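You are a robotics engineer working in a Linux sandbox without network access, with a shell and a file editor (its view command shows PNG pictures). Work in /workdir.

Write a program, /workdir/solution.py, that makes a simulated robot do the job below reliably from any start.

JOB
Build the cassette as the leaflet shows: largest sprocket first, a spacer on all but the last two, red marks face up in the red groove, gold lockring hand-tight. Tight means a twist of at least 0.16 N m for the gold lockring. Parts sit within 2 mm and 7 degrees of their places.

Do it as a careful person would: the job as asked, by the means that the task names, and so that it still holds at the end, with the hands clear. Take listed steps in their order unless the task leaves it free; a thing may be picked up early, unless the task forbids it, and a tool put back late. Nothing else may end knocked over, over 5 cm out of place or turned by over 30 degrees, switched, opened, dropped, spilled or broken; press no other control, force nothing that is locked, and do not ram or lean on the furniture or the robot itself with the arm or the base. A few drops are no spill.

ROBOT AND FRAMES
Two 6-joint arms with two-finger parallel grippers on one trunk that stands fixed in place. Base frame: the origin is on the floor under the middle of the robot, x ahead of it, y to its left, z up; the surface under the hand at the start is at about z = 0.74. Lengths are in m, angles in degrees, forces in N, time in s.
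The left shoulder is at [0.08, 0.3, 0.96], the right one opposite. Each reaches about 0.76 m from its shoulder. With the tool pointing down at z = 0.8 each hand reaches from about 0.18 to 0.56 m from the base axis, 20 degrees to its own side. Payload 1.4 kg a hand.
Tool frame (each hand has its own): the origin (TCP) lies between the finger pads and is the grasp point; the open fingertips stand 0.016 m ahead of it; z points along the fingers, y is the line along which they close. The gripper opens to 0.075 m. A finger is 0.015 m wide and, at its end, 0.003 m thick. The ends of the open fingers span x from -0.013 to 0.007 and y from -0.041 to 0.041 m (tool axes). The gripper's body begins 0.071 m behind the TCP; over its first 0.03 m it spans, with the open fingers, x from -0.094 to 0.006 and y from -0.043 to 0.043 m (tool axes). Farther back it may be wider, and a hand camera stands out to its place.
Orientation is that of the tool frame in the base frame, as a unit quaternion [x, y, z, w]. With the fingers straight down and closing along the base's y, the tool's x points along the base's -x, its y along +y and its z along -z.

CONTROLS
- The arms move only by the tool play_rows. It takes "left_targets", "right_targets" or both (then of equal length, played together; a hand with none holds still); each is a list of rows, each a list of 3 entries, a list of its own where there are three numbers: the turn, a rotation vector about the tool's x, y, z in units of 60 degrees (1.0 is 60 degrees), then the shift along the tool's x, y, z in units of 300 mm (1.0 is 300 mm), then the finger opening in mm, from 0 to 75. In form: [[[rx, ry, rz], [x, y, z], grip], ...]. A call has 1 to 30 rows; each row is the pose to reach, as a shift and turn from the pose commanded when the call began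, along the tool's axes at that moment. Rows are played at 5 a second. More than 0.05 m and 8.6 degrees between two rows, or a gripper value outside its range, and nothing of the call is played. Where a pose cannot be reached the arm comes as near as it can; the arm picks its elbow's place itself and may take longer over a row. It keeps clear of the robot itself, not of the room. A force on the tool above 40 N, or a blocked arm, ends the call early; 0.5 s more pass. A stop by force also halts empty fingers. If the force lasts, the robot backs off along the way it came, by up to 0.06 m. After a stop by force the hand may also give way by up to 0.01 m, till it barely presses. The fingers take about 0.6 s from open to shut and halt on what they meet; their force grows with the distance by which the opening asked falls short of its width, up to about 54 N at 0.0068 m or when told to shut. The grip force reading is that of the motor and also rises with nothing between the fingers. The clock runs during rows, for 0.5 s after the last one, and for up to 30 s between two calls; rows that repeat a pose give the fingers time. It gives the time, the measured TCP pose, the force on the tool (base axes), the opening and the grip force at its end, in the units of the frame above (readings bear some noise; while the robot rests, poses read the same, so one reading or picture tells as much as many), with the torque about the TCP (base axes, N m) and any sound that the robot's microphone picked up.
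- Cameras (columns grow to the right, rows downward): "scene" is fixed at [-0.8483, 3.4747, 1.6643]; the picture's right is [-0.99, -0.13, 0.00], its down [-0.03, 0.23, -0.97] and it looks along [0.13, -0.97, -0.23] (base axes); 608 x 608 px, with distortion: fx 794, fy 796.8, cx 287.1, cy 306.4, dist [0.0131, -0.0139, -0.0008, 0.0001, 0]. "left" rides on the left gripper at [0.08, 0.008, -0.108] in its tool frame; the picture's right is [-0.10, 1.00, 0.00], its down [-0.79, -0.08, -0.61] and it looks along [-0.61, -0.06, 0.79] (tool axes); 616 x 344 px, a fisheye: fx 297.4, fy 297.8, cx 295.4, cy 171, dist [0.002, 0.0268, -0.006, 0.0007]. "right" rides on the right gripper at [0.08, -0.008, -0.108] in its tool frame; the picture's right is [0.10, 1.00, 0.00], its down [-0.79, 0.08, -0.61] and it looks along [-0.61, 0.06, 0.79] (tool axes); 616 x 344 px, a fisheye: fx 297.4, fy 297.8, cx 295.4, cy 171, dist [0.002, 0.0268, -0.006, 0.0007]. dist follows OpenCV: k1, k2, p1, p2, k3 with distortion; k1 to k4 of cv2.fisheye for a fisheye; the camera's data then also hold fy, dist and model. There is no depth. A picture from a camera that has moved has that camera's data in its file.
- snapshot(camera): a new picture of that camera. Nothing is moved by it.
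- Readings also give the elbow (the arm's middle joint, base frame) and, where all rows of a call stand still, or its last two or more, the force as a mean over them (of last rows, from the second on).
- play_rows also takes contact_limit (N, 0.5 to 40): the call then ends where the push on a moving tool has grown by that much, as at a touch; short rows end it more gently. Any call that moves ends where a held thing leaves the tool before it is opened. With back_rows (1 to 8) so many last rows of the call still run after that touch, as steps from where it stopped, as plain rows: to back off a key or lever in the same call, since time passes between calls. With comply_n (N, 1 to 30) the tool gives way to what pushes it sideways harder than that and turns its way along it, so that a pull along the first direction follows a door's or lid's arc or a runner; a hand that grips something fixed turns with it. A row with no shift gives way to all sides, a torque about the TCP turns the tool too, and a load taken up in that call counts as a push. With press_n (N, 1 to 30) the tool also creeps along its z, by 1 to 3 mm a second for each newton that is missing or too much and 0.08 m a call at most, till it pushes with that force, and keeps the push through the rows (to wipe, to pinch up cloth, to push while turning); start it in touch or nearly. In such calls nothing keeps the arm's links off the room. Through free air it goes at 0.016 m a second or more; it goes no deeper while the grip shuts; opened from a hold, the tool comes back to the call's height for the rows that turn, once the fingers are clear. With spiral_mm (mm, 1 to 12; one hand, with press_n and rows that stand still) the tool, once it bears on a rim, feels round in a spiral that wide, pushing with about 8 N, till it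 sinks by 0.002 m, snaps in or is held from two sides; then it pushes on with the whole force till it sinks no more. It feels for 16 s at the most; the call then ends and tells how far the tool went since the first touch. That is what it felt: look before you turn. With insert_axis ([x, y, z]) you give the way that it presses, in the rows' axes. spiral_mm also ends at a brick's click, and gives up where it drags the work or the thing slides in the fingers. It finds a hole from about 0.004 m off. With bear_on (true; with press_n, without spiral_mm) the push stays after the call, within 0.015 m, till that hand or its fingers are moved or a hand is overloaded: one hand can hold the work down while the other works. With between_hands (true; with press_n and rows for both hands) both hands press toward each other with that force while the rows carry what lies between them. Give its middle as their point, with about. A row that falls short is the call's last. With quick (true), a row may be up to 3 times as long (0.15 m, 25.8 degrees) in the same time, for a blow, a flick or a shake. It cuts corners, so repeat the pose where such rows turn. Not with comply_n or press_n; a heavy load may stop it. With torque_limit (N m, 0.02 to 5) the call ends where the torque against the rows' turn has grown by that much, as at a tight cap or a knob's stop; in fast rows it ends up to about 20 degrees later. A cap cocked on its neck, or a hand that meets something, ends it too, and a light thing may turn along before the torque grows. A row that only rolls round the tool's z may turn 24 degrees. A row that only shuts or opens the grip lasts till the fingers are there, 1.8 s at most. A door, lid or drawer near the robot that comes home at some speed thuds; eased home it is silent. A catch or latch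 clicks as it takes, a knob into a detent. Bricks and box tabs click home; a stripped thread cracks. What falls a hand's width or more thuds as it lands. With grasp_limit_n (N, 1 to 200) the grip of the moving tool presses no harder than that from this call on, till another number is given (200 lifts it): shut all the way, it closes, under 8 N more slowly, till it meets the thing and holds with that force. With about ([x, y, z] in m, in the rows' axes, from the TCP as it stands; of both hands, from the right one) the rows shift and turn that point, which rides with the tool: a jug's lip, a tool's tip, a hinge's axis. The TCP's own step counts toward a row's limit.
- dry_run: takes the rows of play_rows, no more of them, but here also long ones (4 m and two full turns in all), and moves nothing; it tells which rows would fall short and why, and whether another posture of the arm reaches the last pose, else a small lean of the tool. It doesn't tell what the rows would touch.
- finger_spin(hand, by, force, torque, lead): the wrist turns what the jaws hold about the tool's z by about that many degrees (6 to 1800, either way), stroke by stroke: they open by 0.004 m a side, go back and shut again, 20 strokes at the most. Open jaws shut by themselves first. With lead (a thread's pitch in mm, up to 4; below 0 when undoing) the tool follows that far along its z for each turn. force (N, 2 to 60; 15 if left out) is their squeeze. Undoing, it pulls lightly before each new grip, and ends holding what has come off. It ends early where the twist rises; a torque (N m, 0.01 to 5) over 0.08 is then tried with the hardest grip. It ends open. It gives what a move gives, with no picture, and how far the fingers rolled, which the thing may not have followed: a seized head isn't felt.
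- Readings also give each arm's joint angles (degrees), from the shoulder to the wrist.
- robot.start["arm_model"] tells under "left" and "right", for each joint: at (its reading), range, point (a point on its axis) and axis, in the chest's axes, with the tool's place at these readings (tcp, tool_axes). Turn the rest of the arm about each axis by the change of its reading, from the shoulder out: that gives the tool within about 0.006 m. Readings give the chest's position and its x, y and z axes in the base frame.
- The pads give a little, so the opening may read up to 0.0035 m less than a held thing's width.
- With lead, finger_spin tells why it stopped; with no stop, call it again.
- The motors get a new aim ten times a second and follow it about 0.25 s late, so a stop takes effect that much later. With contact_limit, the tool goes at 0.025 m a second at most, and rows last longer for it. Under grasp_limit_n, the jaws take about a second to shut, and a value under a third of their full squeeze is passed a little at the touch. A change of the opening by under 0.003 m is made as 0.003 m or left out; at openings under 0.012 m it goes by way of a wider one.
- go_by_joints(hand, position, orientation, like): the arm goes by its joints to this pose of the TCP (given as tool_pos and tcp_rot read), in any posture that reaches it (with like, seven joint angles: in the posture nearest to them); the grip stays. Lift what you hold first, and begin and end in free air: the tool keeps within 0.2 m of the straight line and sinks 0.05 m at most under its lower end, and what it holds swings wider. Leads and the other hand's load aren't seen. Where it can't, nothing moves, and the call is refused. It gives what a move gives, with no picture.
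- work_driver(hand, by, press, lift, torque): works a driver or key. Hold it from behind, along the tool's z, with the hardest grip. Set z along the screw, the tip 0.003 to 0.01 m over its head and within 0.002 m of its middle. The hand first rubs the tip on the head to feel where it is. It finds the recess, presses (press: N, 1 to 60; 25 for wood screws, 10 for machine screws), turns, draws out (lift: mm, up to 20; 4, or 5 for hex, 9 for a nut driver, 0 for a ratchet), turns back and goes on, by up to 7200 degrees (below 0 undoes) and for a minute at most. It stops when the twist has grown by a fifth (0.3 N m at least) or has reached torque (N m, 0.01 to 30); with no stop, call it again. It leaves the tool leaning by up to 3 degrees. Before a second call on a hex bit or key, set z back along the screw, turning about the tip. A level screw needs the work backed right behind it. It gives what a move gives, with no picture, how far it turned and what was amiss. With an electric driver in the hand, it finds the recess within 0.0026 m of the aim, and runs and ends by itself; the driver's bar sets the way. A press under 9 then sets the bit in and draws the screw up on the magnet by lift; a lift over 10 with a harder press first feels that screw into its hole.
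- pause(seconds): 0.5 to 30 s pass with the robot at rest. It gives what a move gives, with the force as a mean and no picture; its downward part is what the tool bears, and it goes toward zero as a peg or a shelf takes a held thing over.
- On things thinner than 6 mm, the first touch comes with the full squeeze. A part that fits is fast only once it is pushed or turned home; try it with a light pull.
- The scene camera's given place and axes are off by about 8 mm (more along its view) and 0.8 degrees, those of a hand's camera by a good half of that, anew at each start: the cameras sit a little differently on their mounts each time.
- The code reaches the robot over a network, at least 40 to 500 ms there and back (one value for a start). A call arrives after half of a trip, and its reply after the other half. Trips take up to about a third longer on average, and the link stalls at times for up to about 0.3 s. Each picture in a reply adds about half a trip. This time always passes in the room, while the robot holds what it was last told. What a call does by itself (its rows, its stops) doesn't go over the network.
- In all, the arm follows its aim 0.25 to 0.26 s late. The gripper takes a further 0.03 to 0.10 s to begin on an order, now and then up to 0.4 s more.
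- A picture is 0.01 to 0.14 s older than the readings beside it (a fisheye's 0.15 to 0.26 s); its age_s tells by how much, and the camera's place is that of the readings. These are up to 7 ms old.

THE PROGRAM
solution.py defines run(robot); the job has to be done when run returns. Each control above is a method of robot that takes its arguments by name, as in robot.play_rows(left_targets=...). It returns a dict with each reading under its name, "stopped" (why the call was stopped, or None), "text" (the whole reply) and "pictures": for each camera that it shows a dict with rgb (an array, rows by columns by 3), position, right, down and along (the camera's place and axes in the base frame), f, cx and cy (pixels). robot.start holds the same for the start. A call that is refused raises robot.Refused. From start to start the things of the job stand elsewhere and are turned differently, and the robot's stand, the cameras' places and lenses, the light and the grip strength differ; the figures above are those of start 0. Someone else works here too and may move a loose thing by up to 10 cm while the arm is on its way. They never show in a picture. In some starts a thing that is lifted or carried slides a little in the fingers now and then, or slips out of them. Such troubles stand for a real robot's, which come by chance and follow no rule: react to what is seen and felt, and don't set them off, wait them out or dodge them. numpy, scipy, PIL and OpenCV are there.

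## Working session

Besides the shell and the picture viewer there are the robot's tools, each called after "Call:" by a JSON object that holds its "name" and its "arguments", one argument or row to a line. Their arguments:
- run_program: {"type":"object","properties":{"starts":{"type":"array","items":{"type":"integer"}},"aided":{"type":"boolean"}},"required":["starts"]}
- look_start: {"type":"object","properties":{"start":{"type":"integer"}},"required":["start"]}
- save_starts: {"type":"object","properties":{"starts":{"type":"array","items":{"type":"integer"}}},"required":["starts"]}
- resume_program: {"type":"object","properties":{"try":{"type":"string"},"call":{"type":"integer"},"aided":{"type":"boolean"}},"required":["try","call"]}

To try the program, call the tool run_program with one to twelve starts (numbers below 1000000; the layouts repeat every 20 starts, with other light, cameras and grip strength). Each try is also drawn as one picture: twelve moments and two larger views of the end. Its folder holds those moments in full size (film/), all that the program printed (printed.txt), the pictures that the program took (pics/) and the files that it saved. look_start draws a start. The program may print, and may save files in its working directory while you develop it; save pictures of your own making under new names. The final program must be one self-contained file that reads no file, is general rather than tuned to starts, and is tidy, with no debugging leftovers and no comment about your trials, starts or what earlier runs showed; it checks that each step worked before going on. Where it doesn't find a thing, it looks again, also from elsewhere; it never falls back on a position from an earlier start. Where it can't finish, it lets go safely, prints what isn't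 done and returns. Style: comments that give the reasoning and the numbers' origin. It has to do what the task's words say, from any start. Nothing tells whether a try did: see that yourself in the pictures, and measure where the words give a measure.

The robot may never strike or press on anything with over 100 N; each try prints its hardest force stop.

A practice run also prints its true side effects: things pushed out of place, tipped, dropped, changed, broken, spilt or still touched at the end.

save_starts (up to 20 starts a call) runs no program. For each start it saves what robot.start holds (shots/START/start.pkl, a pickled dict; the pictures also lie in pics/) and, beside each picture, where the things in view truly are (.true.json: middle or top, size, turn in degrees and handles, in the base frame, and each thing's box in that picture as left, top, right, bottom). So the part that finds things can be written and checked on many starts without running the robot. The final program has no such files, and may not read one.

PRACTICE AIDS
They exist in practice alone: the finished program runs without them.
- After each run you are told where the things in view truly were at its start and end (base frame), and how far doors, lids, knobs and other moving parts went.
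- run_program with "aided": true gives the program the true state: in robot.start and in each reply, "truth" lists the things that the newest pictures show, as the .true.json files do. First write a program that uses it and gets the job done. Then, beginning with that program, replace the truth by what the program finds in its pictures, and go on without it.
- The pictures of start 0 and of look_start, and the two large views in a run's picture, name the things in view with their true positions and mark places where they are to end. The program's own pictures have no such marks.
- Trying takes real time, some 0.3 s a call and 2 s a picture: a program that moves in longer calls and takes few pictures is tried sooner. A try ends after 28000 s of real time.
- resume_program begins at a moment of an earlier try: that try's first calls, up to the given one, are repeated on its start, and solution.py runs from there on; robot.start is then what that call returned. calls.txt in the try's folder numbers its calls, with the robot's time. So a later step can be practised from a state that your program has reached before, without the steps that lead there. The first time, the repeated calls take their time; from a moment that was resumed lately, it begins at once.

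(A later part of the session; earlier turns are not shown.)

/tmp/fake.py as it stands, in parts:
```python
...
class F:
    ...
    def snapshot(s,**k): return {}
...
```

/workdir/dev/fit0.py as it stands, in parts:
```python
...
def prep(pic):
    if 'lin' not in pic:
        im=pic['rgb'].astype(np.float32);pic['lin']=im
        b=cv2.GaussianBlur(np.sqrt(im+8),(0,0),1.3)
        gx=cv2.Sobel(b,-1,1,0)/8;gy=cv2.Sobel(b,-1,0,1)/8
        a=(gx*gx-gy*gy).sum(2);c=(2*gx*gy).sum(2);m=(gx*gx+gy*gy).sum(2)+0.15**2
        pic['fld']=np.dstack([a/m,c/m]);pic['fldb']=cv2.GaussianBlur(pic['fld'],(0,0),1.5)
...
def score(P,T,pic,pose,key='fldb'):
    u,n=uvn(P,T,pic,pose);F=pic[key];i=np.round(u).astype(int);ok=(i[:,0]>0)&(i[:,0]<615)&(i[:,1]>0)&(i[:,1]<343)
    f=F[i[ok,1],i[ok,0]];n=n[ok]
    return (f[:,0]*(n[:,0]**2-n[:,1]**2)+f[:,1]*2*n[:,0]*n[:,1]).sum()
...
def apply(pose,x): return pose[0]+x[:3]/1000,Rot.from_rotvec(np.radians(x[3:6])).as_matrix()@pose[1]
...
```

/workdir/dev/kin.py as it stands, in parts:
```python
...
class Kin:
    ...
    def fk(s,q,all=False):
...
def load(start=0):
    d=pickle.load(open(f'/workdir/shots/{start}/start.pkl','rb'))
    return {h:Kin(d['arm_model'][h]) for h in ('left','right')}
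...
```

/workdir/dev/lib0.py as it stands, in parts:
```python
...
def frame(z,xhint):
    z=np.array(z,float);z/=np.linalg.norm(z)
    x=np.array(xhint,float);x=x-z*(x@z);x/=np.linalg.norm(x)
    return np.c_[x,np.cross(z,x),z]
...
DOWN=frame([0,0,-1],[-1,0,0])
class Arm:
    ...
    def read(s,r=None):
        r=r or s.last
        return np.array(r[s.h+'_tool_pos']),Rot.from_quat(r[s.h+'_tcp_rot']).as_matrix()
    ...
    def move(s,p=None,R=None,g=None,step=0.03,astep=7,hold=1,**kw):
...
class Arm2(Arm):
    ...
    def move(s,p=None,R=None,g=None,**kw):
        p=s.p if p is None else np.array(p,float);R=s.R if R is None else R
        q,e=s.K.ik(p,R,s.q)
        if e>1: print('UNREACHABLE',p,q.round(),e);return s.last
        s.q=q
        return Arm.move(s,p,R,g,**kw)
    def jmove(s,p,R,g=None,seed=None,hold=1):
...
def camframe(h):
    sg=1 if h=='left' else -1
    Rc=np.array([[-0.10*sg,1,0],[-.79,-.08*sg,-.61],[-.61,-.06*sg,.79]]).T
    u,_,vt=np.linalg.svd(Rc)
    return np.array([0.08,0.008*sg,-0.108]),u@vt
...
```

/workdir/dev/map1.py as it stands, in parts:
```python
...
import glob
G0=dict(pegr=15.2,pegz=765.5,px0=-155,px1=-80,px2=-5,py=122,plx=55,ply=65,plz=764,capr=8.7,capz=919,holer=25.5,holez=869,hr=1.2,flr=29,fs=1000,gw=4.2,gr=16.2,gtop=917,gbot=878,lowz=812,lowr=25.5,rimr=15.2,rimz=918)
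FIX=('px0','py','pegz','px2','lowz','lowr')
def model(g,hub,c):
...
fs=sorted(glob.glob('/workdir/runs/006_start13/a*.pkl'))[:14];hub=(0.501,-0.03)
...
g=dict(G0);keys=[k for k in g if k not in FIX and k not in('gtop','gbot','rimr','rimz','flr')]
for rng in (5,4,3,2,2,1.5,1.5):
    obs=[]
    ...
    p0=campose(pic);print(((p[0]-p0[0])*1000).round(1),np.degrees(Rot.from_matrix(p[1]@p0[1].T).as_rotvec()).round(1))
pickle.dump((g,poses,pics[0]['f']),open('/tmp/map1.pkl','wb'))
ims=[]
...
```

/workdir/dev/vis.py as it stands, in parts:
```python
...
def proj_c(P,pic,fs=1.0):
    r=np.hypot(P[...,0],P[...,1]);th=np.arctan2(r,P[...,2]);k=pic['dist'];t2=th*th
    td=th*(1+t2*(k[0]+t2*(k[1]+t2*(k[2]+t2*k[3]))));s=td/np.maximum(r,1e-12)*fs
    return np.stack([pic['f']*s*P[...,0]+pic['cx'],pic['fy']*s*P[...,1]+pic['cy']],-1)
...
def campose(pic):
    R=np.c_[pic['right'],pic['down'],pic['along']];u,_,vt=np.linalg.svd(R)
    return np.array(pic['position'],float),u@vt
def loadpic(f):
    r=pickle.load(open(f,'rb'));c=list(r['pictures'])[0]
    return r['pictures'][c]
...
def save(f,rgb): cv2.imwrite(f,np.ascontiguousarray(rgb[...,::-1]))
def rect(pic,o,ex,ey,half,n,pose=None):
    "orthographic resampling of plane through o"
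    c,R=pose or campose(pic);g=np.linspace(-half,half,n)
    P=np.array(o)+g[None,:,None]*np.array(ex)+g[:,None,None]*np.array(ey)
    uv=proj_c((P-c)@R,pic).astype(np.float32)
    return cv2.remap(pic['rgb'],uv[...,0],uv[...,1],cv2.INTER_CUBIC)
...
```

View /workdir/view/a.png

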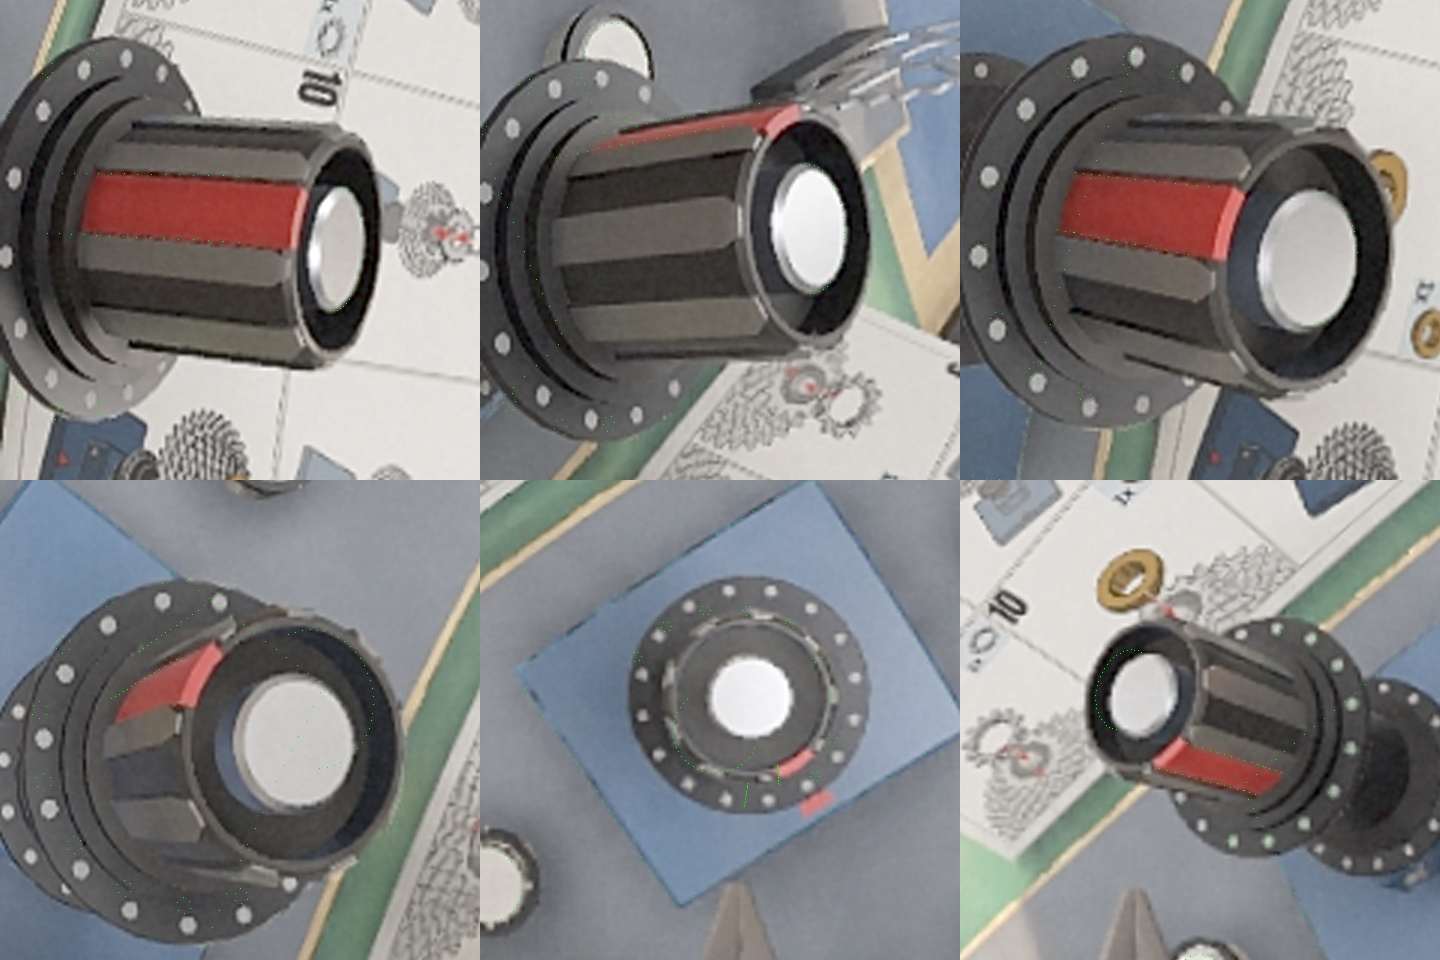

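```bash
cd /workdir/dev; cat > map2.py <<'E'
src=open('/workdir/dev/map1.py').read().split('pics=[')[0];exec(src)
g,poses,f=pickle.load(open('/tmp/map1.pkl','rb'))
pics=[loadpic(f_) for f_ in fs]
for p in pics:prep(p)
# hand-picked points in the montage: cap, holes (index, x, y)
man={0:[('c',338,247),(0,5,256),(1,21,328),(2,52,378),(3,91,399),(-1,15,177),(-2,44,111),(-3,84,70),(-4,125,59)],
1:[('c',810-480,229),(1,555-480,89),(2,513-480,128),(3,487-480,193),(4,486-480,271),(5,505-480,341),(6,543-480,395),(7,591-480,420),(0,601-480,79)],
2:[('c',1313-960,258),(0,989-960,176),(1,978-960,254),(2,997-960,329),(3,1038-960,383),(4,1089-960,407),(-1,1026-960,108),(-2,1079-960,68),(-3,1136-960,57)],
3:[('c',300,739-480),(0,109,625-480),(-1,163,601-480),(1,65,673-480),(2,44,738-480),(3,49,809-480),(4,79,868-480),(5,130,910-480),(6,188,925-480)],
4:[('c',751-480,697-480),(0,807-480,785-480),(-1,768-480,799-480),(-2,726-480,798-480),(1,838-480,758-480),(4,840-480,639-480),(8,689-480,606-480),(-4,658-480,753-480)],
5:[('c',1143-960,696-480),(0,1268-960,841-480),(1,1305-960,823-480),(2,1334-960,790-480),(3,1350-960,747-480),(4,1350-960,703-480),(-1,1232-960,840-480)]}
pts={}
for i,L in man.items():
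    pic=dict(pics[i]);pic['fy']*=f/pic['f'];pic['f']=f
    u=proj_c((np.array([*hub,0.895])-poses[i][0])@poses[i][1],pic)*3;o=np.clip(u-240,0,[616*3-480,344*3-480]).astype(int)
    pts[i]=[(k,(np.array([x,y])+o+.5)/3-.5) for k,x,y in L]
def hp(k,hr,hz):
    if k=='c':return np.array([*hub,0.919])
    a=np.pi+k*np.pi/8;return np.array([hub[0]+hr*np.cos(a),hub[1]+hr*np.sin(a),hz])
p0=[campose(p) for p in pics]
def F(x):
    o=[]
    for i in range(6):
        c,R=apply(p0[i],x[2+6*i:][:6])
        for k,u in pts[i]:o+=list(proj_c((hp(k,x[0]/1000,x[1]/1000)-c)@R,pics[i])-u)
        o+=list(x[2+6*i:][:6]*[.1,.1,.1,.2,.2,.2])
    return np.array(o)
r=least_squares(F,np.r_[26,870,np.zeros(36)]);print(r.x[:2],r.x[2:].reshape(6,6).round(1),np.abs(r.fun).max())
for i in range(6):poses[i]=apply(p0[i],r.x[2+6*i:][:6])
g=dict(G0,holer=r.x[0],holez=r.x[1],pegr=15.05,capr=8.3)
for i in range(6):
    P,T,_=model(g,hub,poses[i][0])
    # swing about the hub until the far features fit
    best=(-1,0);H=np.array([*hub,0.895])
    for a in np.arange(-3,3.1,.5):
      for b in np.arange(-3,3.1,.5):
        for c in np.arange(-3,3.1,.5):
            Q=Rot.from_rotvec(np.radians([a,b,c])).as_matrix();ps=(H+Q@(poses[i][0]-H),Q@poses[i][1]);s=score(P,T,pics[i],ps,'fld')
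            if s>best[0]:best=(s,ps)
    poses[i]=best[1]
keys=[k for k in g if k not in FIX and k not in('gtop','gbot','rimr','rimz','flr')]
exec('for rng in (3,2,2,1.5,1.5)'+open('/workdir/dev/map1.py').read().split('for rng in (5,4,3,2,2,1.5,1.5)')[1].replace('map1.pkl','map2.pkl'))
E
time python3 map2.py 2>&1 | sed 's/np.float64//g'
```

```text
[ 25.27342025 879.78166225] [[  1.3  47.1  -7.9  -0.5  -0.5 -22.4]
 [ 34.3  -0.5  -8.7   1.4  -2.9  20.5]
 [ -1.7   3.3 -10.6  -1.4  -1.8  -0.4]
 [  8.5  -5.5  -9.8  -0.9  -2.7  22.4]
 [  1.6  10.8   4.7  -2.1  -1.2   2.8]
 [ 20.2 -16.9  11.8  -5.5  -3.7  19. ]] 4.707152845280148
3 0.3876221272488226 
2 0.26688515727435097 
2 0.22901081108841836 
1.5 0.1904961309502049 {'pegr': (15.03), 'px1': (-79.92), 'plx': (53.09), 'ply': (63.39), 'plz': (767.86), 'capr': (7.64), 'capz': (919.11), 'holer': (25.62), 'holez': (878.63), 'hr': (1.24), 'fs': (1009.52), 'gw': (3.87), 'gr': (16.25)}
1.5 0.17984861484360026 {'pegr': (15.03), 'px1': (-79.91), 'plx': (53.1), 'ply': (63.23), 'plz': (767.89), 'capr': (7.66), 'capz': (919.16), 'holer': (25.65), 'holez': (878.66), 'hr': (1.25), 'fs': (1009.82), 'gw': (3.87), 'gr': (16.26)}
[-1.3 53.4 -8.1] [ -2.   -0.7 -24.2]
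[36.5 -1.7 -7.7] [ 0.9 -2.1 21.2]
[-3.1  5.9 -8.6] [-2.6 -1.2 -1.1]
[ 8.4 -4.1 -7.3] [-2.  -2.1 22.5]
[ 1.9 12.6  8.9] [-2.7 -1.3  2.7]
[ 28.8 -28.1   9.6] [-2.9 -3.  22.3]
[-3.7 -5.3  1.2] [-2.  -1.5  2.9]
[-3.4 -5.2  1.7] [-1.9 -1.3  3.2]
[-4.  -5.   1.6] [-1.9 -1.4  3.2]
[-3.  -5.   3.5] [-1.8 -0.9  3.3]
[-4.  -5.   3.4] [-1.8 -0.9  3.2]
[-2.5 -5.6  6.9] [-3.  -0.3  1.8]
[-3.2 -4.3  5.5] [-2.7 -0.2  2.3]
[-3.1 -3.7  6.7] [-2.6  0.2  2.5]
real	0m27.056s
user	0m29.996s
sys	0m0.172s
```

View /workdir/view/a.png

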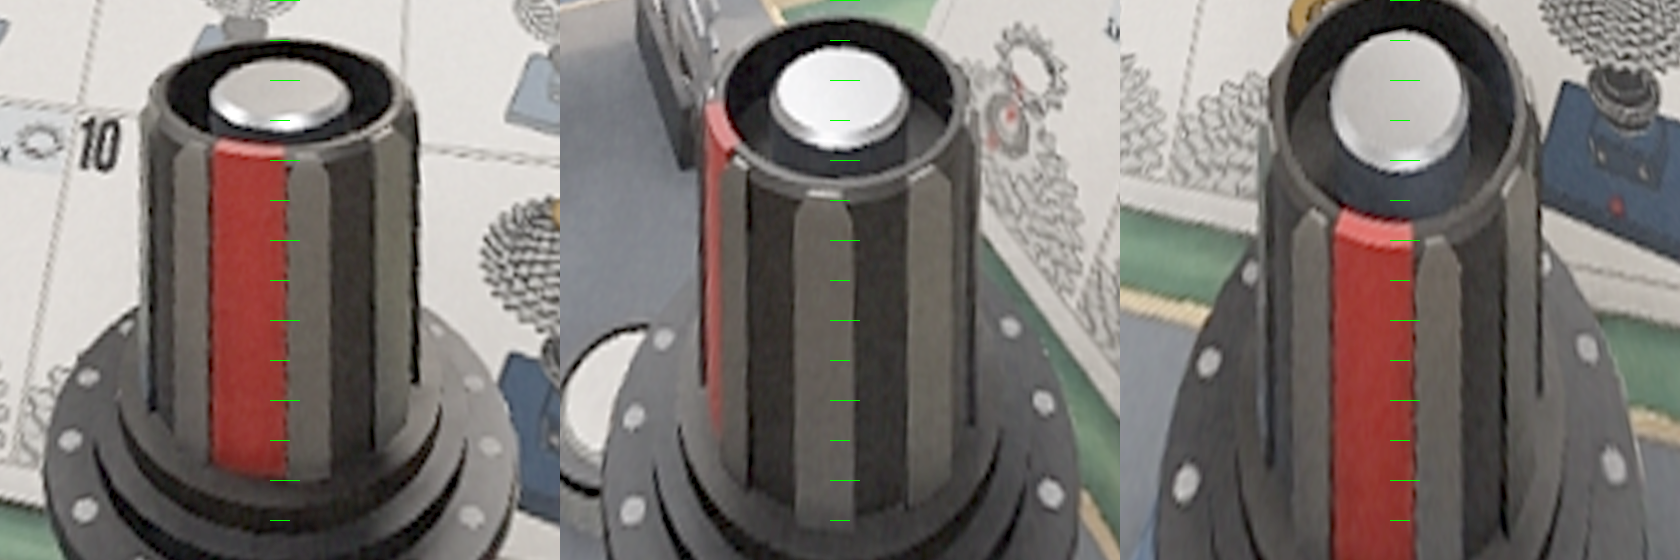

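```bash
cd /workdir/dev; sed -i "s/^def hp(k,hr,hz):/for i,d in ((0,1),(1,-1),(3,-1),(5,-1)):pts[i]=[(k if k=='c' else k+d,u) for k,u in pts[i]]\ndef hp(k,hr,hz):/" map2.py; sed -i "s/gbot=878/gbot=887/" map1.py; python3 map2.py 2>&1 | sed 's/np.float64//g' | tail -15
cat > /tmp/t.py <<'E'
import sys;sys.path.insert(0,'/workdir/dev')
src=open('/workdir/dev/map1.py').read().split('pics=[')[0];exec(src)
g,poses,f=pickle.load(open('/tmp/map2.pkl','rb'))
ims=[]
def cyl(pic,ps,r):
    a=np.radians(np.arange(90,330,0.25));z=np.arange(925,872,-0.1)/1000
    P=np.stack(np.broadcast_arrays(hub[0]+r*np.cos(a)[None],hub[1]+r*np.sin(a)[None],z[:,None]),-1)
    uv=proj_c((P-ps[0])@ps[1],pic).astype(np.float32);im=cv2.remap(pic['rgb'],uv[...,0],uv[...,1],cv2.INTER_CUBIC)
    im=(255*(im/255.)**.6).astype(np.uint8)
    for k in range(0,530,50):im[k,::6]=(0,255,0)
    for k in range(0,960,80):im[::6,k+40]=(0,255,0)
    return im
for i in (0,1):
    pic=loadpic(fs[i]);pic['fy']*=f/pic['f'];pic['f']=f
    ims.append(cyl(pic,poses[i],0.0168)[:,80:700] if i==0 else cyl(pic,poses[i],0.0168)[:,340:960])
pic=loadpic(fs[4]);pic['fy']*=f/pic['f'];pic['f']=f
im=rect(pic,[*hub,0.918],[0,-1,0],[-1,0,0],0.0265,531,poses[4]);ims.append((255*(im/255.)**.5).astype(np.uint8))
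save('/workdir/view/a.png',np.hstack([i[:530] for i in ims]))
E
python3 /tmp/t.py
```

```text
1.5 0.17250394166504765 {'pegr': (15.0), 'px1': (-79.94), 'plx': (53.02), 'ply': (63.11), 'plz': (767.79), 'capr': (7.66), 'capz': (919.01), 'holer': (25.67), 'holez': (878.43), 'hr': (1.24), 'fs': (1008.4), 'gw': (3.88), 'gr': (16.08)}
[-0.3  5.7 -8.1] [-1.8 -1.1 -1.6]
[-2.1  8.9 -6.8] [-0.  -1.8 -0.9]
[-2.8  5.6 -8.7] [-2.5 -1.1 -0.9]
[-6.7  8.  -7.3] [-2.4 -1.9  0. ]
[ 1.9 12.5  8.3] [-2.7 -1.3  2.7]
[-4.1  5.8 11. ] [-3.6 -1.6  0.6]
[-3.5 -5.2  0.9] [-2.  -1.5  2.9]
[-3.1 -5.   1.5] [-1.9 -1.3  3.2]
[-3.6 -5.   1.3] [-1.9 -1.4  3.1]
[-2.7 -4.9  3. ] [-1.8 -0.8  3.3]
[-3.5 -4.9  2.9] [-1.8 -0.9  3.2]
[-2.2 -5.4  6.8] [-3.  -0.3  1.7]
[-2.8 -4.2  5.1] [-2.7 -0.2  2.3]
[-2.7 -3.5  6.2] [-2.6  0.2  2.5]
```

View /workdir/view/a.png

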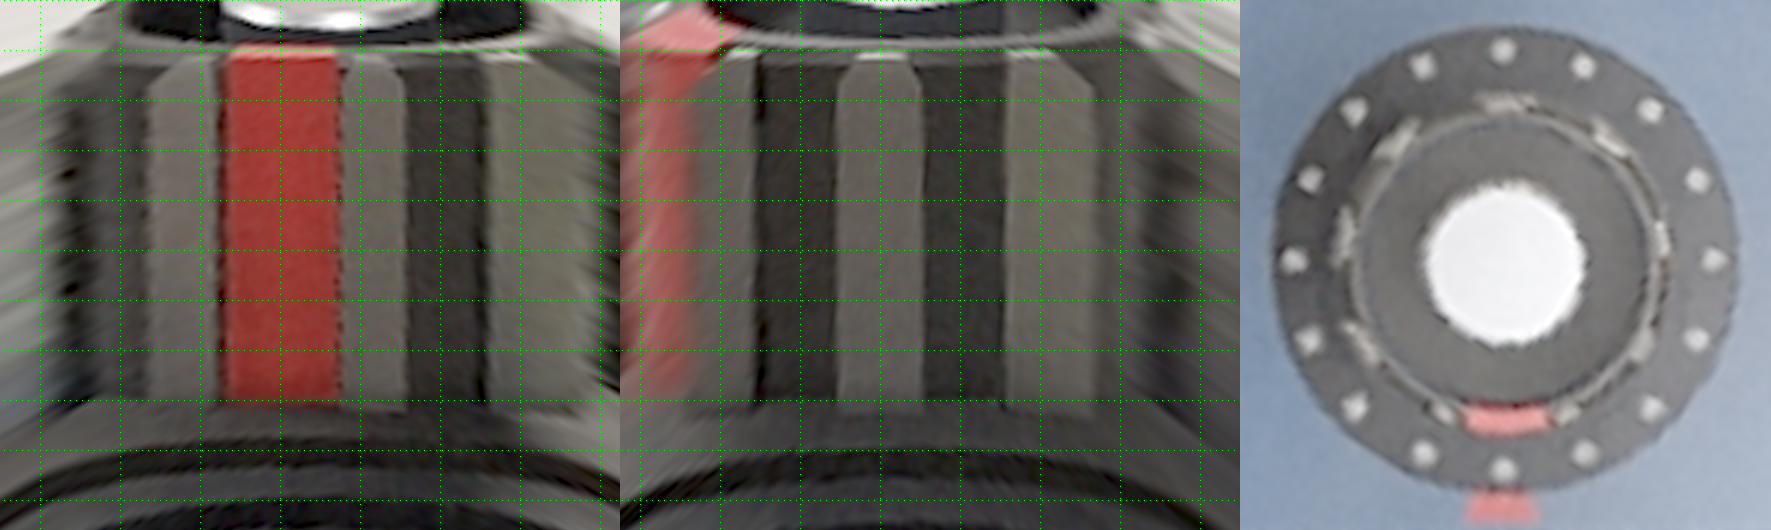

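```bash
cd /workdir
cat >> dev/lib0.py <<'E'
SPH=np.array([[0,0,.008,.01],[-.01,0,-.015,.018],[-.02,0,-.04,.028],[-.055,0,-.055,.035],[-.02,0,-.075,.045],[-.07,0,-.08,.045],[-.044,0,-.12,.035],[-.044,0,-.17,.035],[.088,0,-.118,.022],[.04,0,-.12,.012]])
def clearance(K,q,hub):
    p,R,pts,axs=K.fk(q,True)
    S=np.vstack([np.c_[SPH[:,:3]@R.T+p,SPH[:,3]]]+[np.r_[pts[2]+(pts[3]-pts[2])*t,.04] for t in (0,.33,.66,1)])
    x,y,z,r=S[:,0]-hub[0],S[:,1]-hub[1],S[:,2],S[:,3]
    box=lambda x0,x1,y0,y1,z1:np.sqrt(np.maximum(0,np.maximum(x0-x,x-x1))**2+np.maximum(0,np.maximum(y0-y,y-y1))**2+np.maximum(0,z-z1)**2)
    d=[z-.775,box(-.03,.03,-.03,.03,.92),box(-.04,.04,.17,.32,.89),box(-.17,0,.2,.29,.84),box(-.07,.02,-.31,-.18,.875),box(-.15,0,-.29,-.2,.83),(.13+(z-.745)*.6-x)*.85+np.maximum(0,z-1.02),S[:,0]-.13]
    return (np.min(d,0)-r).min()
E
cat > solution.py <<'E'
import sys;sys.path.insert(0,'/workdir/dev')
from lib0 import *
def run(robot):
    A={h:Arm2(robot,h) for h in ('left','right')}
    T={t['name']:t['centre'] for t in robot.start['truth']}
    hub=np.array(T['gold lockring'])+[.145,.042,0]
    rng=np.random.default_rng(1);log=[]
    def sn(a,tag):
        r=robot.snapshot(camera=a.h);log.append(dict(h=a.h,tag=tag,pic=r['pictures'][a.h],read={k:v for k,v in a.last.items() if k not in('truth','text')},cmd=(a.p,a.R),q=a.q))
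    for h,a in A.items():a.move([0.3,0.36 if h=='left' else -0.36,0.95],g=0)
    for h,a in A.items():
        sg=1 if h=='left' else -1;K=a.K;tc,Rc=camframe(h);n=0
        lo,hi=K.rng.T
        pegs=np.array([[hub[0]+x,hub[1]+y,.765] for x in (-.155,-.08,-.005) for y in (-.122,.122)]+[[hub[0],hub[1],.77],[hub[0],hub[1],.91]])
        while n<22:
            q=rng.uniform(np.maximum(lo+3*(hi>lo),[0,0,0,25,-85,30,-115]),np.minimum(hi-3*(hi>lo),[60,70,0,145,85,150,115]))
            p,R=K.fk(q);c=p+R@tc
            if c[2]>1.08 or sg*p[1]<-0.1:continue
            d=(pegs-c)@(R@Rc);th=np.arctan2(np.hypot(d[:,0],d[:,1]),d[:,2]);uv=d[:,:2]/np.hypot(d[:,0],d[:,1])[:,None]*th[:,None]*297
            vis=(np.abs(uv[:,0])<270)&(np.abs(uv[:,1])<150)&((uv[:,1]<-30)|(np.abs(uv[:,0])>40+.7*(uv[:,1]+30)))
            if vis[:6].sum()<4 or not vis[6:].all():continue
            if min(clearance(K,a.q+(q-a.q)*t,hub) for t in np.linspace(0.05,1,20))<0.02:continue
            a.jmove(p,R,seed=q,hold=2);sn(a,'rand');n+=1
        if h=='left':
            q=a.q;a.jmove([0.35,0.15,1.0],frame([1,0,-1],[0,0,-1]))
            a.jmove(hub*[1,1,0]+[-.06,0,.95],frame([1,0,0],[0,1,0]),seed=[50,40,0,120,-70,140,-90],hold=2);sn(a,'step')
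            for ax in range(3):
                for d in [1]*4+[-1]*6+[1]*2:
                    a.move(a.p+np.eye(3)[ax]*d*0.001,hold=1)
                    if ax<3: sn(a,'step')
        a.jmove([0.35,0.25*sg,1.0],frame([1,0,-1],[0,0,-1]))
        a.jmove([0.3,0.36*sg,0.95],DOWN)
    pickle.dump(dict(log=log,hub=hub,start={k:v for k,v in robot.start.items()}),open('log.pkl','wb'))
E
```

```text
(no output)
```

Call:
{"name": "run_program", "arguments": {
  "starts": [13,5],
  "aided": true
}}

```text
start 13: the simulator could not run this start; take another

start 5: the simulator could not run this start; take another
```

```bash
cd /workdir; ls runs; ls -la runs/00[78]*/ 2>/dev/null | head -30; tail -3 runs/007*/printed.txt; cat > /tmp/fake.py <<'E'
import sys,pickle,numpy as np,json
sys.path.insert(0,'/workdir');sys.path.insert(0,'/workdir/dev')
import os;os.chdir('/tmp')
class F:
    start=pickle.load(open('/workdir/shots/13/start.pkl','rb'))
    start['truth']=json.load(open('/workdir/shots/13/pics/000_right.true.json'))['things']
    def play_rows(s,**k): return s.start
    def snapshot(s,**k): return s.start
import solution
solution.run(F())
E
time timeout 250 python3 -u /tmp/fake.py | cut -c1-40 | wc -l
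```

```text
002_start1
003_start3
004_start3
005_start3
006_start13
007_start13
007_start5
runs/007_start13/:
total 24
drwxr-xr-x 4 agent agent 4096 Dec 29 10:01 .
drwxr-xr-x 9 agent agent 4096 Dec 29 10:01 ..
drwxr-xr-x 2 agent agent 4096 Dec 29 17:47 .link
drwxr-xr-x 2 agent agent 4096 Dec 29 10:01 pics
-rw-r--r-- 1 agent agent  285 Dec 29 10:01 printed.txt
-rw-r--r-- 1 agent agent 2091 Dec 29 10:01 solution.py

runs/007_start5/:
total 24
drwxr-xr-x 4 agent agent 4096 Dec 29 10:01 .
drwxr-xr-x 9 agent agent 4096 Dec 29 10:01 ..
drwxr-xr-x 2 agent agent 4096 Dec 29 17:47 .link
drwxr-xr-x 2 agent agent 4096 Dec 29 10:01 pics
-rw-r--r-- 1 agent agent  286 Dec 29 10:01 printed.txt
-rw-r--r-- 1 agent agent 2091 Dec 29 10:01 solution.py
2tail: option used in invalid context -- 3

real	4m10.018s
user	4m6.987s
sys	0m0.209s
```

```bash
cd /workdir
cat >> dev/lib0.py <<'E'
def watchdog(sec):
    import threading,os,time,sys
    def w():
        time.sleep(sec);print('WATCHDOG');sys.stdout.flush();os._exit(3)
    t=threading.Timer(sec,lambda:(print('WATCHDOG',flush=True),os._exit(3)));t.daemon=True;t.start()
E
sed -i 's/,S\[:,0\]-.13\]/,S[:,0]-.13+np.r_[np.zeros(len(SPH)),1,1,1,0]]/' dev/lib0.py
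python3 - <<'E'
s=open('solution.py').read()
s=s.replace("def run(robot):\n","def run(robot):\n    watchdog(600)\n").replace("while n<22:\n","for _ in range(20000):\n            if n>=22:break\n")
open('solution.py','w').write(s)
E
time timeout 250 python3 -u /tmp/fake.py | cut -c1-40 | grep -c jcmd
```

```text
50
real	0m7.075s
user	0m6.352s
sys	0m0.215s
```

Call:
{"name": "run_program", "arguments": {
  "starts": [13,5],
  "aided": true
}}

```text
start 13: the program ran to its end; ended at 254 s after 169 calls; force stops 0; side effects: none; picture: runs/008_start13/film.png
truly, at the start (base frame, m): thirty-two-tooth sprocket middle [0.536, 0.215, 0.822], turned -90.0 degrees; cassette spacer middle [0.346, 0.092, 0.763], turned -90.0 degrees; twenty-eight-tooth sprocket middle [0.516, -0.275, 0.814], turned -90.0 degrees; cassette spacer middle [0.421, 0.092, 0.763], turned -90.0 degrees; twenty-four-tooth sprocket middle [0.466, 0.215, 0.806], turned -90.0 degrees; cassette spacer middle [0.496, 0.092, 0.763], turned -90.0 degrees; twenty-one-tooth sprocket middle [0.436, -0.275, 0.8], turned -90.0 degrees; cassette spacer middle [0.346, -0.152, 0.763], turned -90.0 degrees; eighteen-tooth sprocket middle [0.401, 0.214, 0.795], turned -90.0 degrees; cassette spacer middle [0.421, -0.152, 0.763], turned -90.0 degrees; sixteen-tooth sprocket middle [0.361, -0.277, 0.791], turned -90.0 degrees; cassette spacer middle [0.496, -0.152, 0.763], turned -90.0 degrees; fourteen-tooth sprocket middle [0.341, 0.213, 0.787], turned -90.0 degrees; twelve-tooth sprocket middle [0.356, 0.012, 0.764], turned -90.0 degrees; gold lockring middle [0.356, -0.072, 0.764], turned -90.0 degrees; red t-shirt middle [0.458, -0.576, 0.77], its own corners (two of the hem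, then the upper outer ends) [[0.551, -0.503, 0.743], [0.414, -0.539, 0.742], [0.418, -0.559, 0.754], [0.541, -0.587, 0.741]], the middle of its top edge [0.398, -0.611, 0.745], 19% lying open
truly, at the end (base frame, m): thirty-two-tooth sprocket middle [0.536, 0.215, 0.822], turned -90.0 degrees; cassette spacer middle [0.346, 0.092, 0.763], turned -90.0 degrees; twenty-eight-tooth sprocket middle [0.516, -0.275, 0.814], turned -90.0 degrees; cassette spacer middle [0.421, 0.092, 0.763], turned -90.0 degrees; twenty-four-tooth sprocket middle [0.466, 0.215, 0.806], turned -90.0 degrees; cassette spacer middle [0.496, 0.092, 0.763], turned -90.0 degrees; twenty-one-tooth sprocket middle [0.436, -0.275, 0.8], turned -90.0 degrees; cassette spacer middle [0.346, -0.152, 0.763], turned -90.0 degrees; eighteen-tooth sprocket middle [0.401, 0.214, 0.795], turned -90.0 degrees; cassette spacer middle [0.421, -0.152, 0.763], turned -90.0 degrees; sixteen-tooth sprocket middle [0.361, -0.277, 0.791], turned -90.0 degrees; cassette spacer middle [0.496, -0.152, 0.763], turned -90.0 degrees; fourteen-tooth sprocket middle [0.341, 0.213, 0.787], turned -90.0 degrees; twelve-tooth sprocket middle [0.356, 0.012, 0.764], turned -90.0 degrees; gold lockring middle [0.356, -0.072, 0.764], turned -90.0 degrees; red t-shirt middle [0.458, -0.576, 0.77], its own corners (two of the hem, then the upper outer ends) [[0.551, -0.503, 0.743], [0.414, -0.539, 0.742], [0.418, -0.559, 0.754], [0.541, -0.587, 0.741]], the middle of its top edge [0.398, -0.611, 0.745], 19% lying open
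 0.0, 85.0, 71.9, 73.6, 27.1]
right jcmd [ 0.4644 -0.1919  0.963 ] err [-1.  -1.3 -3.2] [ 0.4  0.6 -0.6] F [-0.4, -0.1, -0.6] q [17.1, 27.5, 0.0, 74.0, 74.3, 80.9, -97.1]
right jcmd [ 0.2912 -0.1569  0.8697] err [0.4 0.6 0.5] [-0.   0.5  0.2] F [1.1, 1.1, 0.6] q [40.1, 7.2, 0.0, 122.9, 44.6, 93.1, -43.8]
right jcmd [ 0.4639 -0.1734  1.0046] err [-1.9 -0.3 -0.6] [ 0.3 -0.2  0.7] F [-4.4, -1.5, -2.0] q [26.1, 14.5, 0.0, 87.5, 48.8, 104.9, -28.6]
right jcmd [ 0.3779 -0.2696  0.938 ] err [ 1.5 -0.9 -0.8] [-0.1 -0.2  0.1] F [0.1, -0.1, 0.3] q [8.4, 7.3, 0.0, 105.6, 66.1, 81.7, -108.1]
right jcmd [ 0.3132 -0.0554  0.9303] err [ 0.  -0.6  1.5] [ 0.3  0.1 -0.1] F [0.6, 0.4, 0.2] q [47.8, 16.2, 0.0, 96.1, 68.6, 112.3, 105.7]
right jcmd [ 0.5543 -0.2254  0.9318] err [-0.6 -0.8  2.7] [-0.2 -0.4 -0.1] F [-1.8, -0.1, -0.9] q [6.8, 47.5, 0.0, 47.5, 70.6, 72.8, -53.9]
right jcmd [ 0.6081 -0.1507  1.031 ] err [-0.7  0.6 -0.9] [-0.2  0.4  0.2] F [-3.0, 0.3, -0.9] q [5.9, 43.6, 0.0, 45.1, 61.0, 42.8, -95.9]
right jcmd [ 0.5912 -0.2416  1.0153] err [ 0.5  1.8 -3.6] [0.1 0.6 0.5] F [1.9, 0.1, 0.1] q [0.4, 33.0, 0.0, 63.0, 49.3, 57.4, -64.6]
right jcmd [ 0.3317 -0.1469  1.0131] err [ 0.4 -3.7 -1.1] [-0.  -0.4 -0.2] F [1.0, -0.3, -0.4] q [8.6, 5.8, 0.0, 98.9, 67.8, 41.3, -37.9]
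right jcmd [ 0.372  -0.2337  0.9136] err [-1.9  0.5  1.5] [ 0.4 -0.   0.4] F [-0.8, -0.9, 0.4] q [12.1, 23.6, 0.0, 91.4, 67.8, 90.9, 3.3]
right jcmd [ 0.4643 -0.2598  0.9245] err [0.2 1.1 0.1] [ 0.4 -0.5 -0.1] F [-0.7, -0.4, -0.9] q [8.7, 41.3, 0.0, 61.1, 76.8, 95.6, -5.7]
right jcmd [ 0.403  -0.0937  0.9301] err [-0.9 -0.4 -1.1] [-0.2  0.5  0.2] F [0.0, 1.0, 0.1] q [32.7, 35.4, 0.0, 69.0, 76.1, 106.3, 56.9]
right jcmd [ 0.6246 -0.2579  1.0098] err [-0.6  1.8 -4. ] [-0.1  0.9 -0.3] F [0.2, 0.5, -0.4] q [0.5, 27.4, 0.0, 80.6, 25.3, 62.1, -81.8]
right jcmd [ 0.2295 -0.0658  0.896 ] err [ 0.9  0.  -0.1] [0.6 0.3 0.2] F [0.5, 1.1, 0.1] q [54.4, 8.5, 0.0, 114.1, 49.0, 89.4, -4.6]
right jcmd [0.4835 0.0682 0.9613] err [-1.2  1.   3.8] [ 0.2 -0.3 -0.3] F [-1.6, -1.5, -0.6] q [44.5, 52.5, 0.0, 35.1, 74.2, 86.8, -107.6]
right jcmd [ 0.4827 -0.1701  0.9968] err [-1.5 -1.  -3.3] [-0.2  0.3  0.1] F [2.0, 1.0, 0.3] q [12.2, 3.5, 0.0, 110.1, 25.9, 62.9, -84.9]
right jcmd [ 0.35 -0.25  1.  ] err [1.7 1.  1.4] [ 0.4 -0.2  0.5] F [0.4, 0.3, -0.1] q [13.5, -25.4, 0.0, 128.2, 32.8, 98.9, 9.5]
right jcmd [ 0.3  -0.36  0.95] err [0.6 1.2 0.6] [-0.1 -0.3  0. ] F [-1.3, 0.5, -1.5] q [-11.6, 4.2, 0.0, 107.0, 68.6, 90.0, -11.6]

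start 5: the program ran to its end; ended at 270 s after 169 calls; force stops 0; side effects: none; picture: runs/008_start5/film.png
truly, at the start (base frame, m): thirty-two-tooth sprocket middle [0.536, 0.265, 0.822], turned -90.0 degrees; cassette spacer middle [0.346, 0.142, 0.763], turned -90.0 degrees; twenty-eight-tooth sprocket middle [0.516, -0.225, 0.814], turned -90.0 degrees; cassette spacer middle [0.421, 0.142, 0.763], turned -90.0 degrees; twenty-four-tooth sprocket middle [0.466, 0.265, 0.806], turned -90.0 degrees; cassette spacer middle [0.496, 0.142, 0.763], turned -90.0 degrees; twenty-one-tooth sprocket middle [0.436, -0.225, 0.8], turned -90.0 degrees; cassette spacer middle [0.346, -0.102, 0.763], turned -90.0 degrees; eighteen-tooth sprocket middle [0.401, 0.264, 0.795], turned -90.0 degrees; cassette spacer middle [0.421, -0.102, 0.763], turned -90.0 degrees; sixteen-tooth sprocket middle [0.361, -0.227, 0.791], turned -90.0 degrees; cassette spacer middle [0.496, -0.102, 0.763], turned -90.0 degrees; fourteen-tooth sprocket middle [0.341, 0.263, 0.787], turned -90.0 degrees; twelve-tooth sprocket middle [0.356, 0.062, 0.764], turned -90.0 degrees; gold lockring middle [0.356, -0.022, 0.764], turned -90.0 degrees; red t-shirt middle [0.458, -0.526, 0.77], its own corners (two of the hem, then the upper outer ends) [[0.551, -0.453, 0.743], [0.414, -0.489, 0.742], [0.418, -0.509, 0.754], [0.541, -0.537, 0.741]], the middle of its top edge [0.398, -0.561, 0.745], 19% lying open
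truly, at the end (base frame, m): thirty-two-tooth sprocket middle [0.536, 0.265, 0.822], turned -90.0 degrees; cassette spacer middle [0.346, 0.142, 0.763], turned -90.0 degrees; twenty-eight-tooth sprocket middle [0.516, -0.225, 0.814], turned -90.0 degrees; cassette spacer middle [0.421, 0.142, 0.763], turned -90.0 degrees; twenty-four-tooth sprocket middle [0.466, 0.265, 0.806], turned -90.0 degrees; cassette spacer middle [0.496, 0.142, 0.763], turned -90.0 degrees; twenty-one-tooth sprocket middle [0.436, -0.225, 0.8], turned -90.0 degrees; cassette spacer middle [0.346, -0.102, 0.763], turned -90.0 degrees; eighteen-tooth sprocket middle [0.401, 0.264, 0.795], turned -90.0 degrees; cassette spacer middle [0.421, -0.102, 0.763], turned -90.0 degrees; sixteen-tooth sprocket middle [0.361, -0.227, 0.791], turned -90.0 degrees; cassette spacer middle [0.496, -0.102, 0.763], turned -90.0 degrees; fourteen-tooth sprocket middle [0.341, 0.263, 0.787], turned -90.0 degrees; twelve-tooth sprocket middle [0.356, 0.062, 0.764], turned -90.0 degrees; gold lockring middle [0.356, -0.022, 0.764], turned -90.0 degrees; red t-shirt middle [0.458, -0.526, 0.77], its own corners (two of the hem, then the upper outer ends) [[0.551, -0.453, 0.743], [0.414, -0.489, 0.742], [0.418, -0.509, 0.754], [0.541, -0.537, 0.741]], the middle of its top edge [0.398, -0.561, 0.745], 19% lying open
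, 48.9, 65.7, -4.2]
right jcmd [ 0.3779 -0.2696  0.938 ] err [ 1.1  1.  -0.5] [ 0.4  0.2 -0.1] F [-0.4, 0.8, -0.7] q [8.5, 7.5, 0.0, 105.4, 66.4, 81.2, -107.8]
right jcmd [ 0.5541 -0.2254  0.9318] err [-1.4  0.3 -1.7] [-0.2  0.1  0.5] F [1.5, -0.6, 0.6] q [6.8, 47.7, 0.0, 48.1, 70.4, 72.6, -54.3]
right jcmd [ 0.3694 -0.0642  0.9269] err [-0.6 -0.7 -1.7] [-0.   0.5 -0.1] F [1.4, 0.9, 0.1] q [49.9, 12.5, 0.0, 109.1, 42.8, 104.7, -92.0]
right jcmd [ 0.608  -0.1508  1.0311] err [-0.  -0.3  2.6] [-0.1 -0.3 -0. ] F [-1.2, -0.2, 0.2] q [5.9, 42.8, 0.0, 46.0, 60.0, 42.9, -95.7]
right jcmd [ 0.5911 -0.2416  1.0153] err [-1.1  1.2 -4.5] [0.1 0.6 0.4] F [1.1, -0.6, 0.4] q [0.4, 32.4, 0.0, 64.0, 48.8, 57.4, -64.6]
right jcmd [ 0.3316 -0.1469  1.0132] err [ 2.4 -0.2 -0.2] [-0.2 -0.1 -0.1] F [0.0, 0.5, 0.1] q [9.2, 6.4, 0.0, 97.9, 67.8, 41.4, -37.1]
right jcmd [ 0.4102 -0.0539  0.8767] err [-0.4 -0.2  3.4] [ 0.5  0.4 -0. ] F [-0.6, -0.3, 0.6] q [38.8, 10.7, 0.0, 131.4, -10.1, 88.2, -48.6]
right jcmd [ 0.4489 -0.0429  0.8841] err [-1.   0.2  2.7] [ 0.2 -0.1  0. ] F [-1.0, 0.4, -1.1] q [38.2, 16.3, 0.0, 131.8, -18.5, 88.0, -96.5]
right jcmd [0.3045 0.0315 1.017 ] err [ 1.2 -1.3 -2.6] [-0.  -0.  -0.1] F [1.1, 0.2, -0.1] q [44.0, 3.6, 0.0, 102.5, 34.9, 76.1, 39.8]
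right jcmd [ 0.372  -0.2337  0.9137] err [0.3 0.6 1.3] [ 0.4 -0.2  0. ] F [-0.8, -0.1, -0.3] q [12.1, 23.9, 0.0, 90.9, 67.8, 90.9, 3.6]
right jcmd [ 0.3756 -0.2321  0.9529] err [-0.2 -0.1 -1.3] [-0.4  0.3  0. ] F [0.8, 1.2, -0.5] q [4.5, 14.4, 0.0, 95.3, 64.0, 71.7, -12.9]
right jcmd [ 0.4819 -0.0674  0.9438] err [-0.8 -0.2  2.5] [ 0.6 -0.3 -0.1] F [-1.7, -0.8, -1.1] q [40.5, 49.4, 0.0, 47.4, 81.8, 109.6, -83.4]
right jcmd [ 0.3656 -0.0635  0.8943] err [ 0.5 -0.3 -2. ] [-0.5  0.2  0.2] F [1.6, 1.0, 0.3] q [49.3, 46.2, 0.0, 66.4, 80.9, 106.3, -47.9]
right jcmd [ 0.3273 -0.0575  0.9439] err [-0.5 -0.8 -1.3] [-0.3  0.2  0.4] F [-0.2, -0.4, 0.5] q [37.3, 24.2, 0.0, 83.2, 76.7, 94.5, 84.9]
right jcmd [ 0.4642 -0.2598  0.9245] err [-1.2  0.7  2. ] [ 0.2 -0.2 -0.1] F [-1.9, 0.4, 0.0] q [8.8, 41.4, 0.0, 60.7, 77.5, 95.8, -5.6]
right jcmd [ 0.2956 -0.1694  0.9653] err [ 0.7  0.3 -0.4] [ 0.   0.3 -0.1] F [0.9, 0.2, -0.7] q [7.1, 8.6, 0.0, 106.8, 75.0, 40.3, -66.0]
right jcmd [ 0.35 -0.25  1.  ] err [-0.3 -0.3 -0.1] [0.2 0.3 0.3] F [0.5, 0.1, 1.3] q [13.4, -25.6, 0.0, 128.4, 33.2, 99.1, 9.6]
right jcmd [ 0.3  -0.36  0.95] err [-0.7  0.2  0.1] [-0.2 -0.2  0.1] F [-1.0, 0.8, -0.2] q [-11.8, 4.1, 0.0, 107.1, 68.6, 90.1, -11.9]
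```

```bash
ls /workdir/runs
```

```text
002_start1
003_start3
004_start3
005_start3
006_start13
007_start13
007_start5
008_start13
008_start5
```

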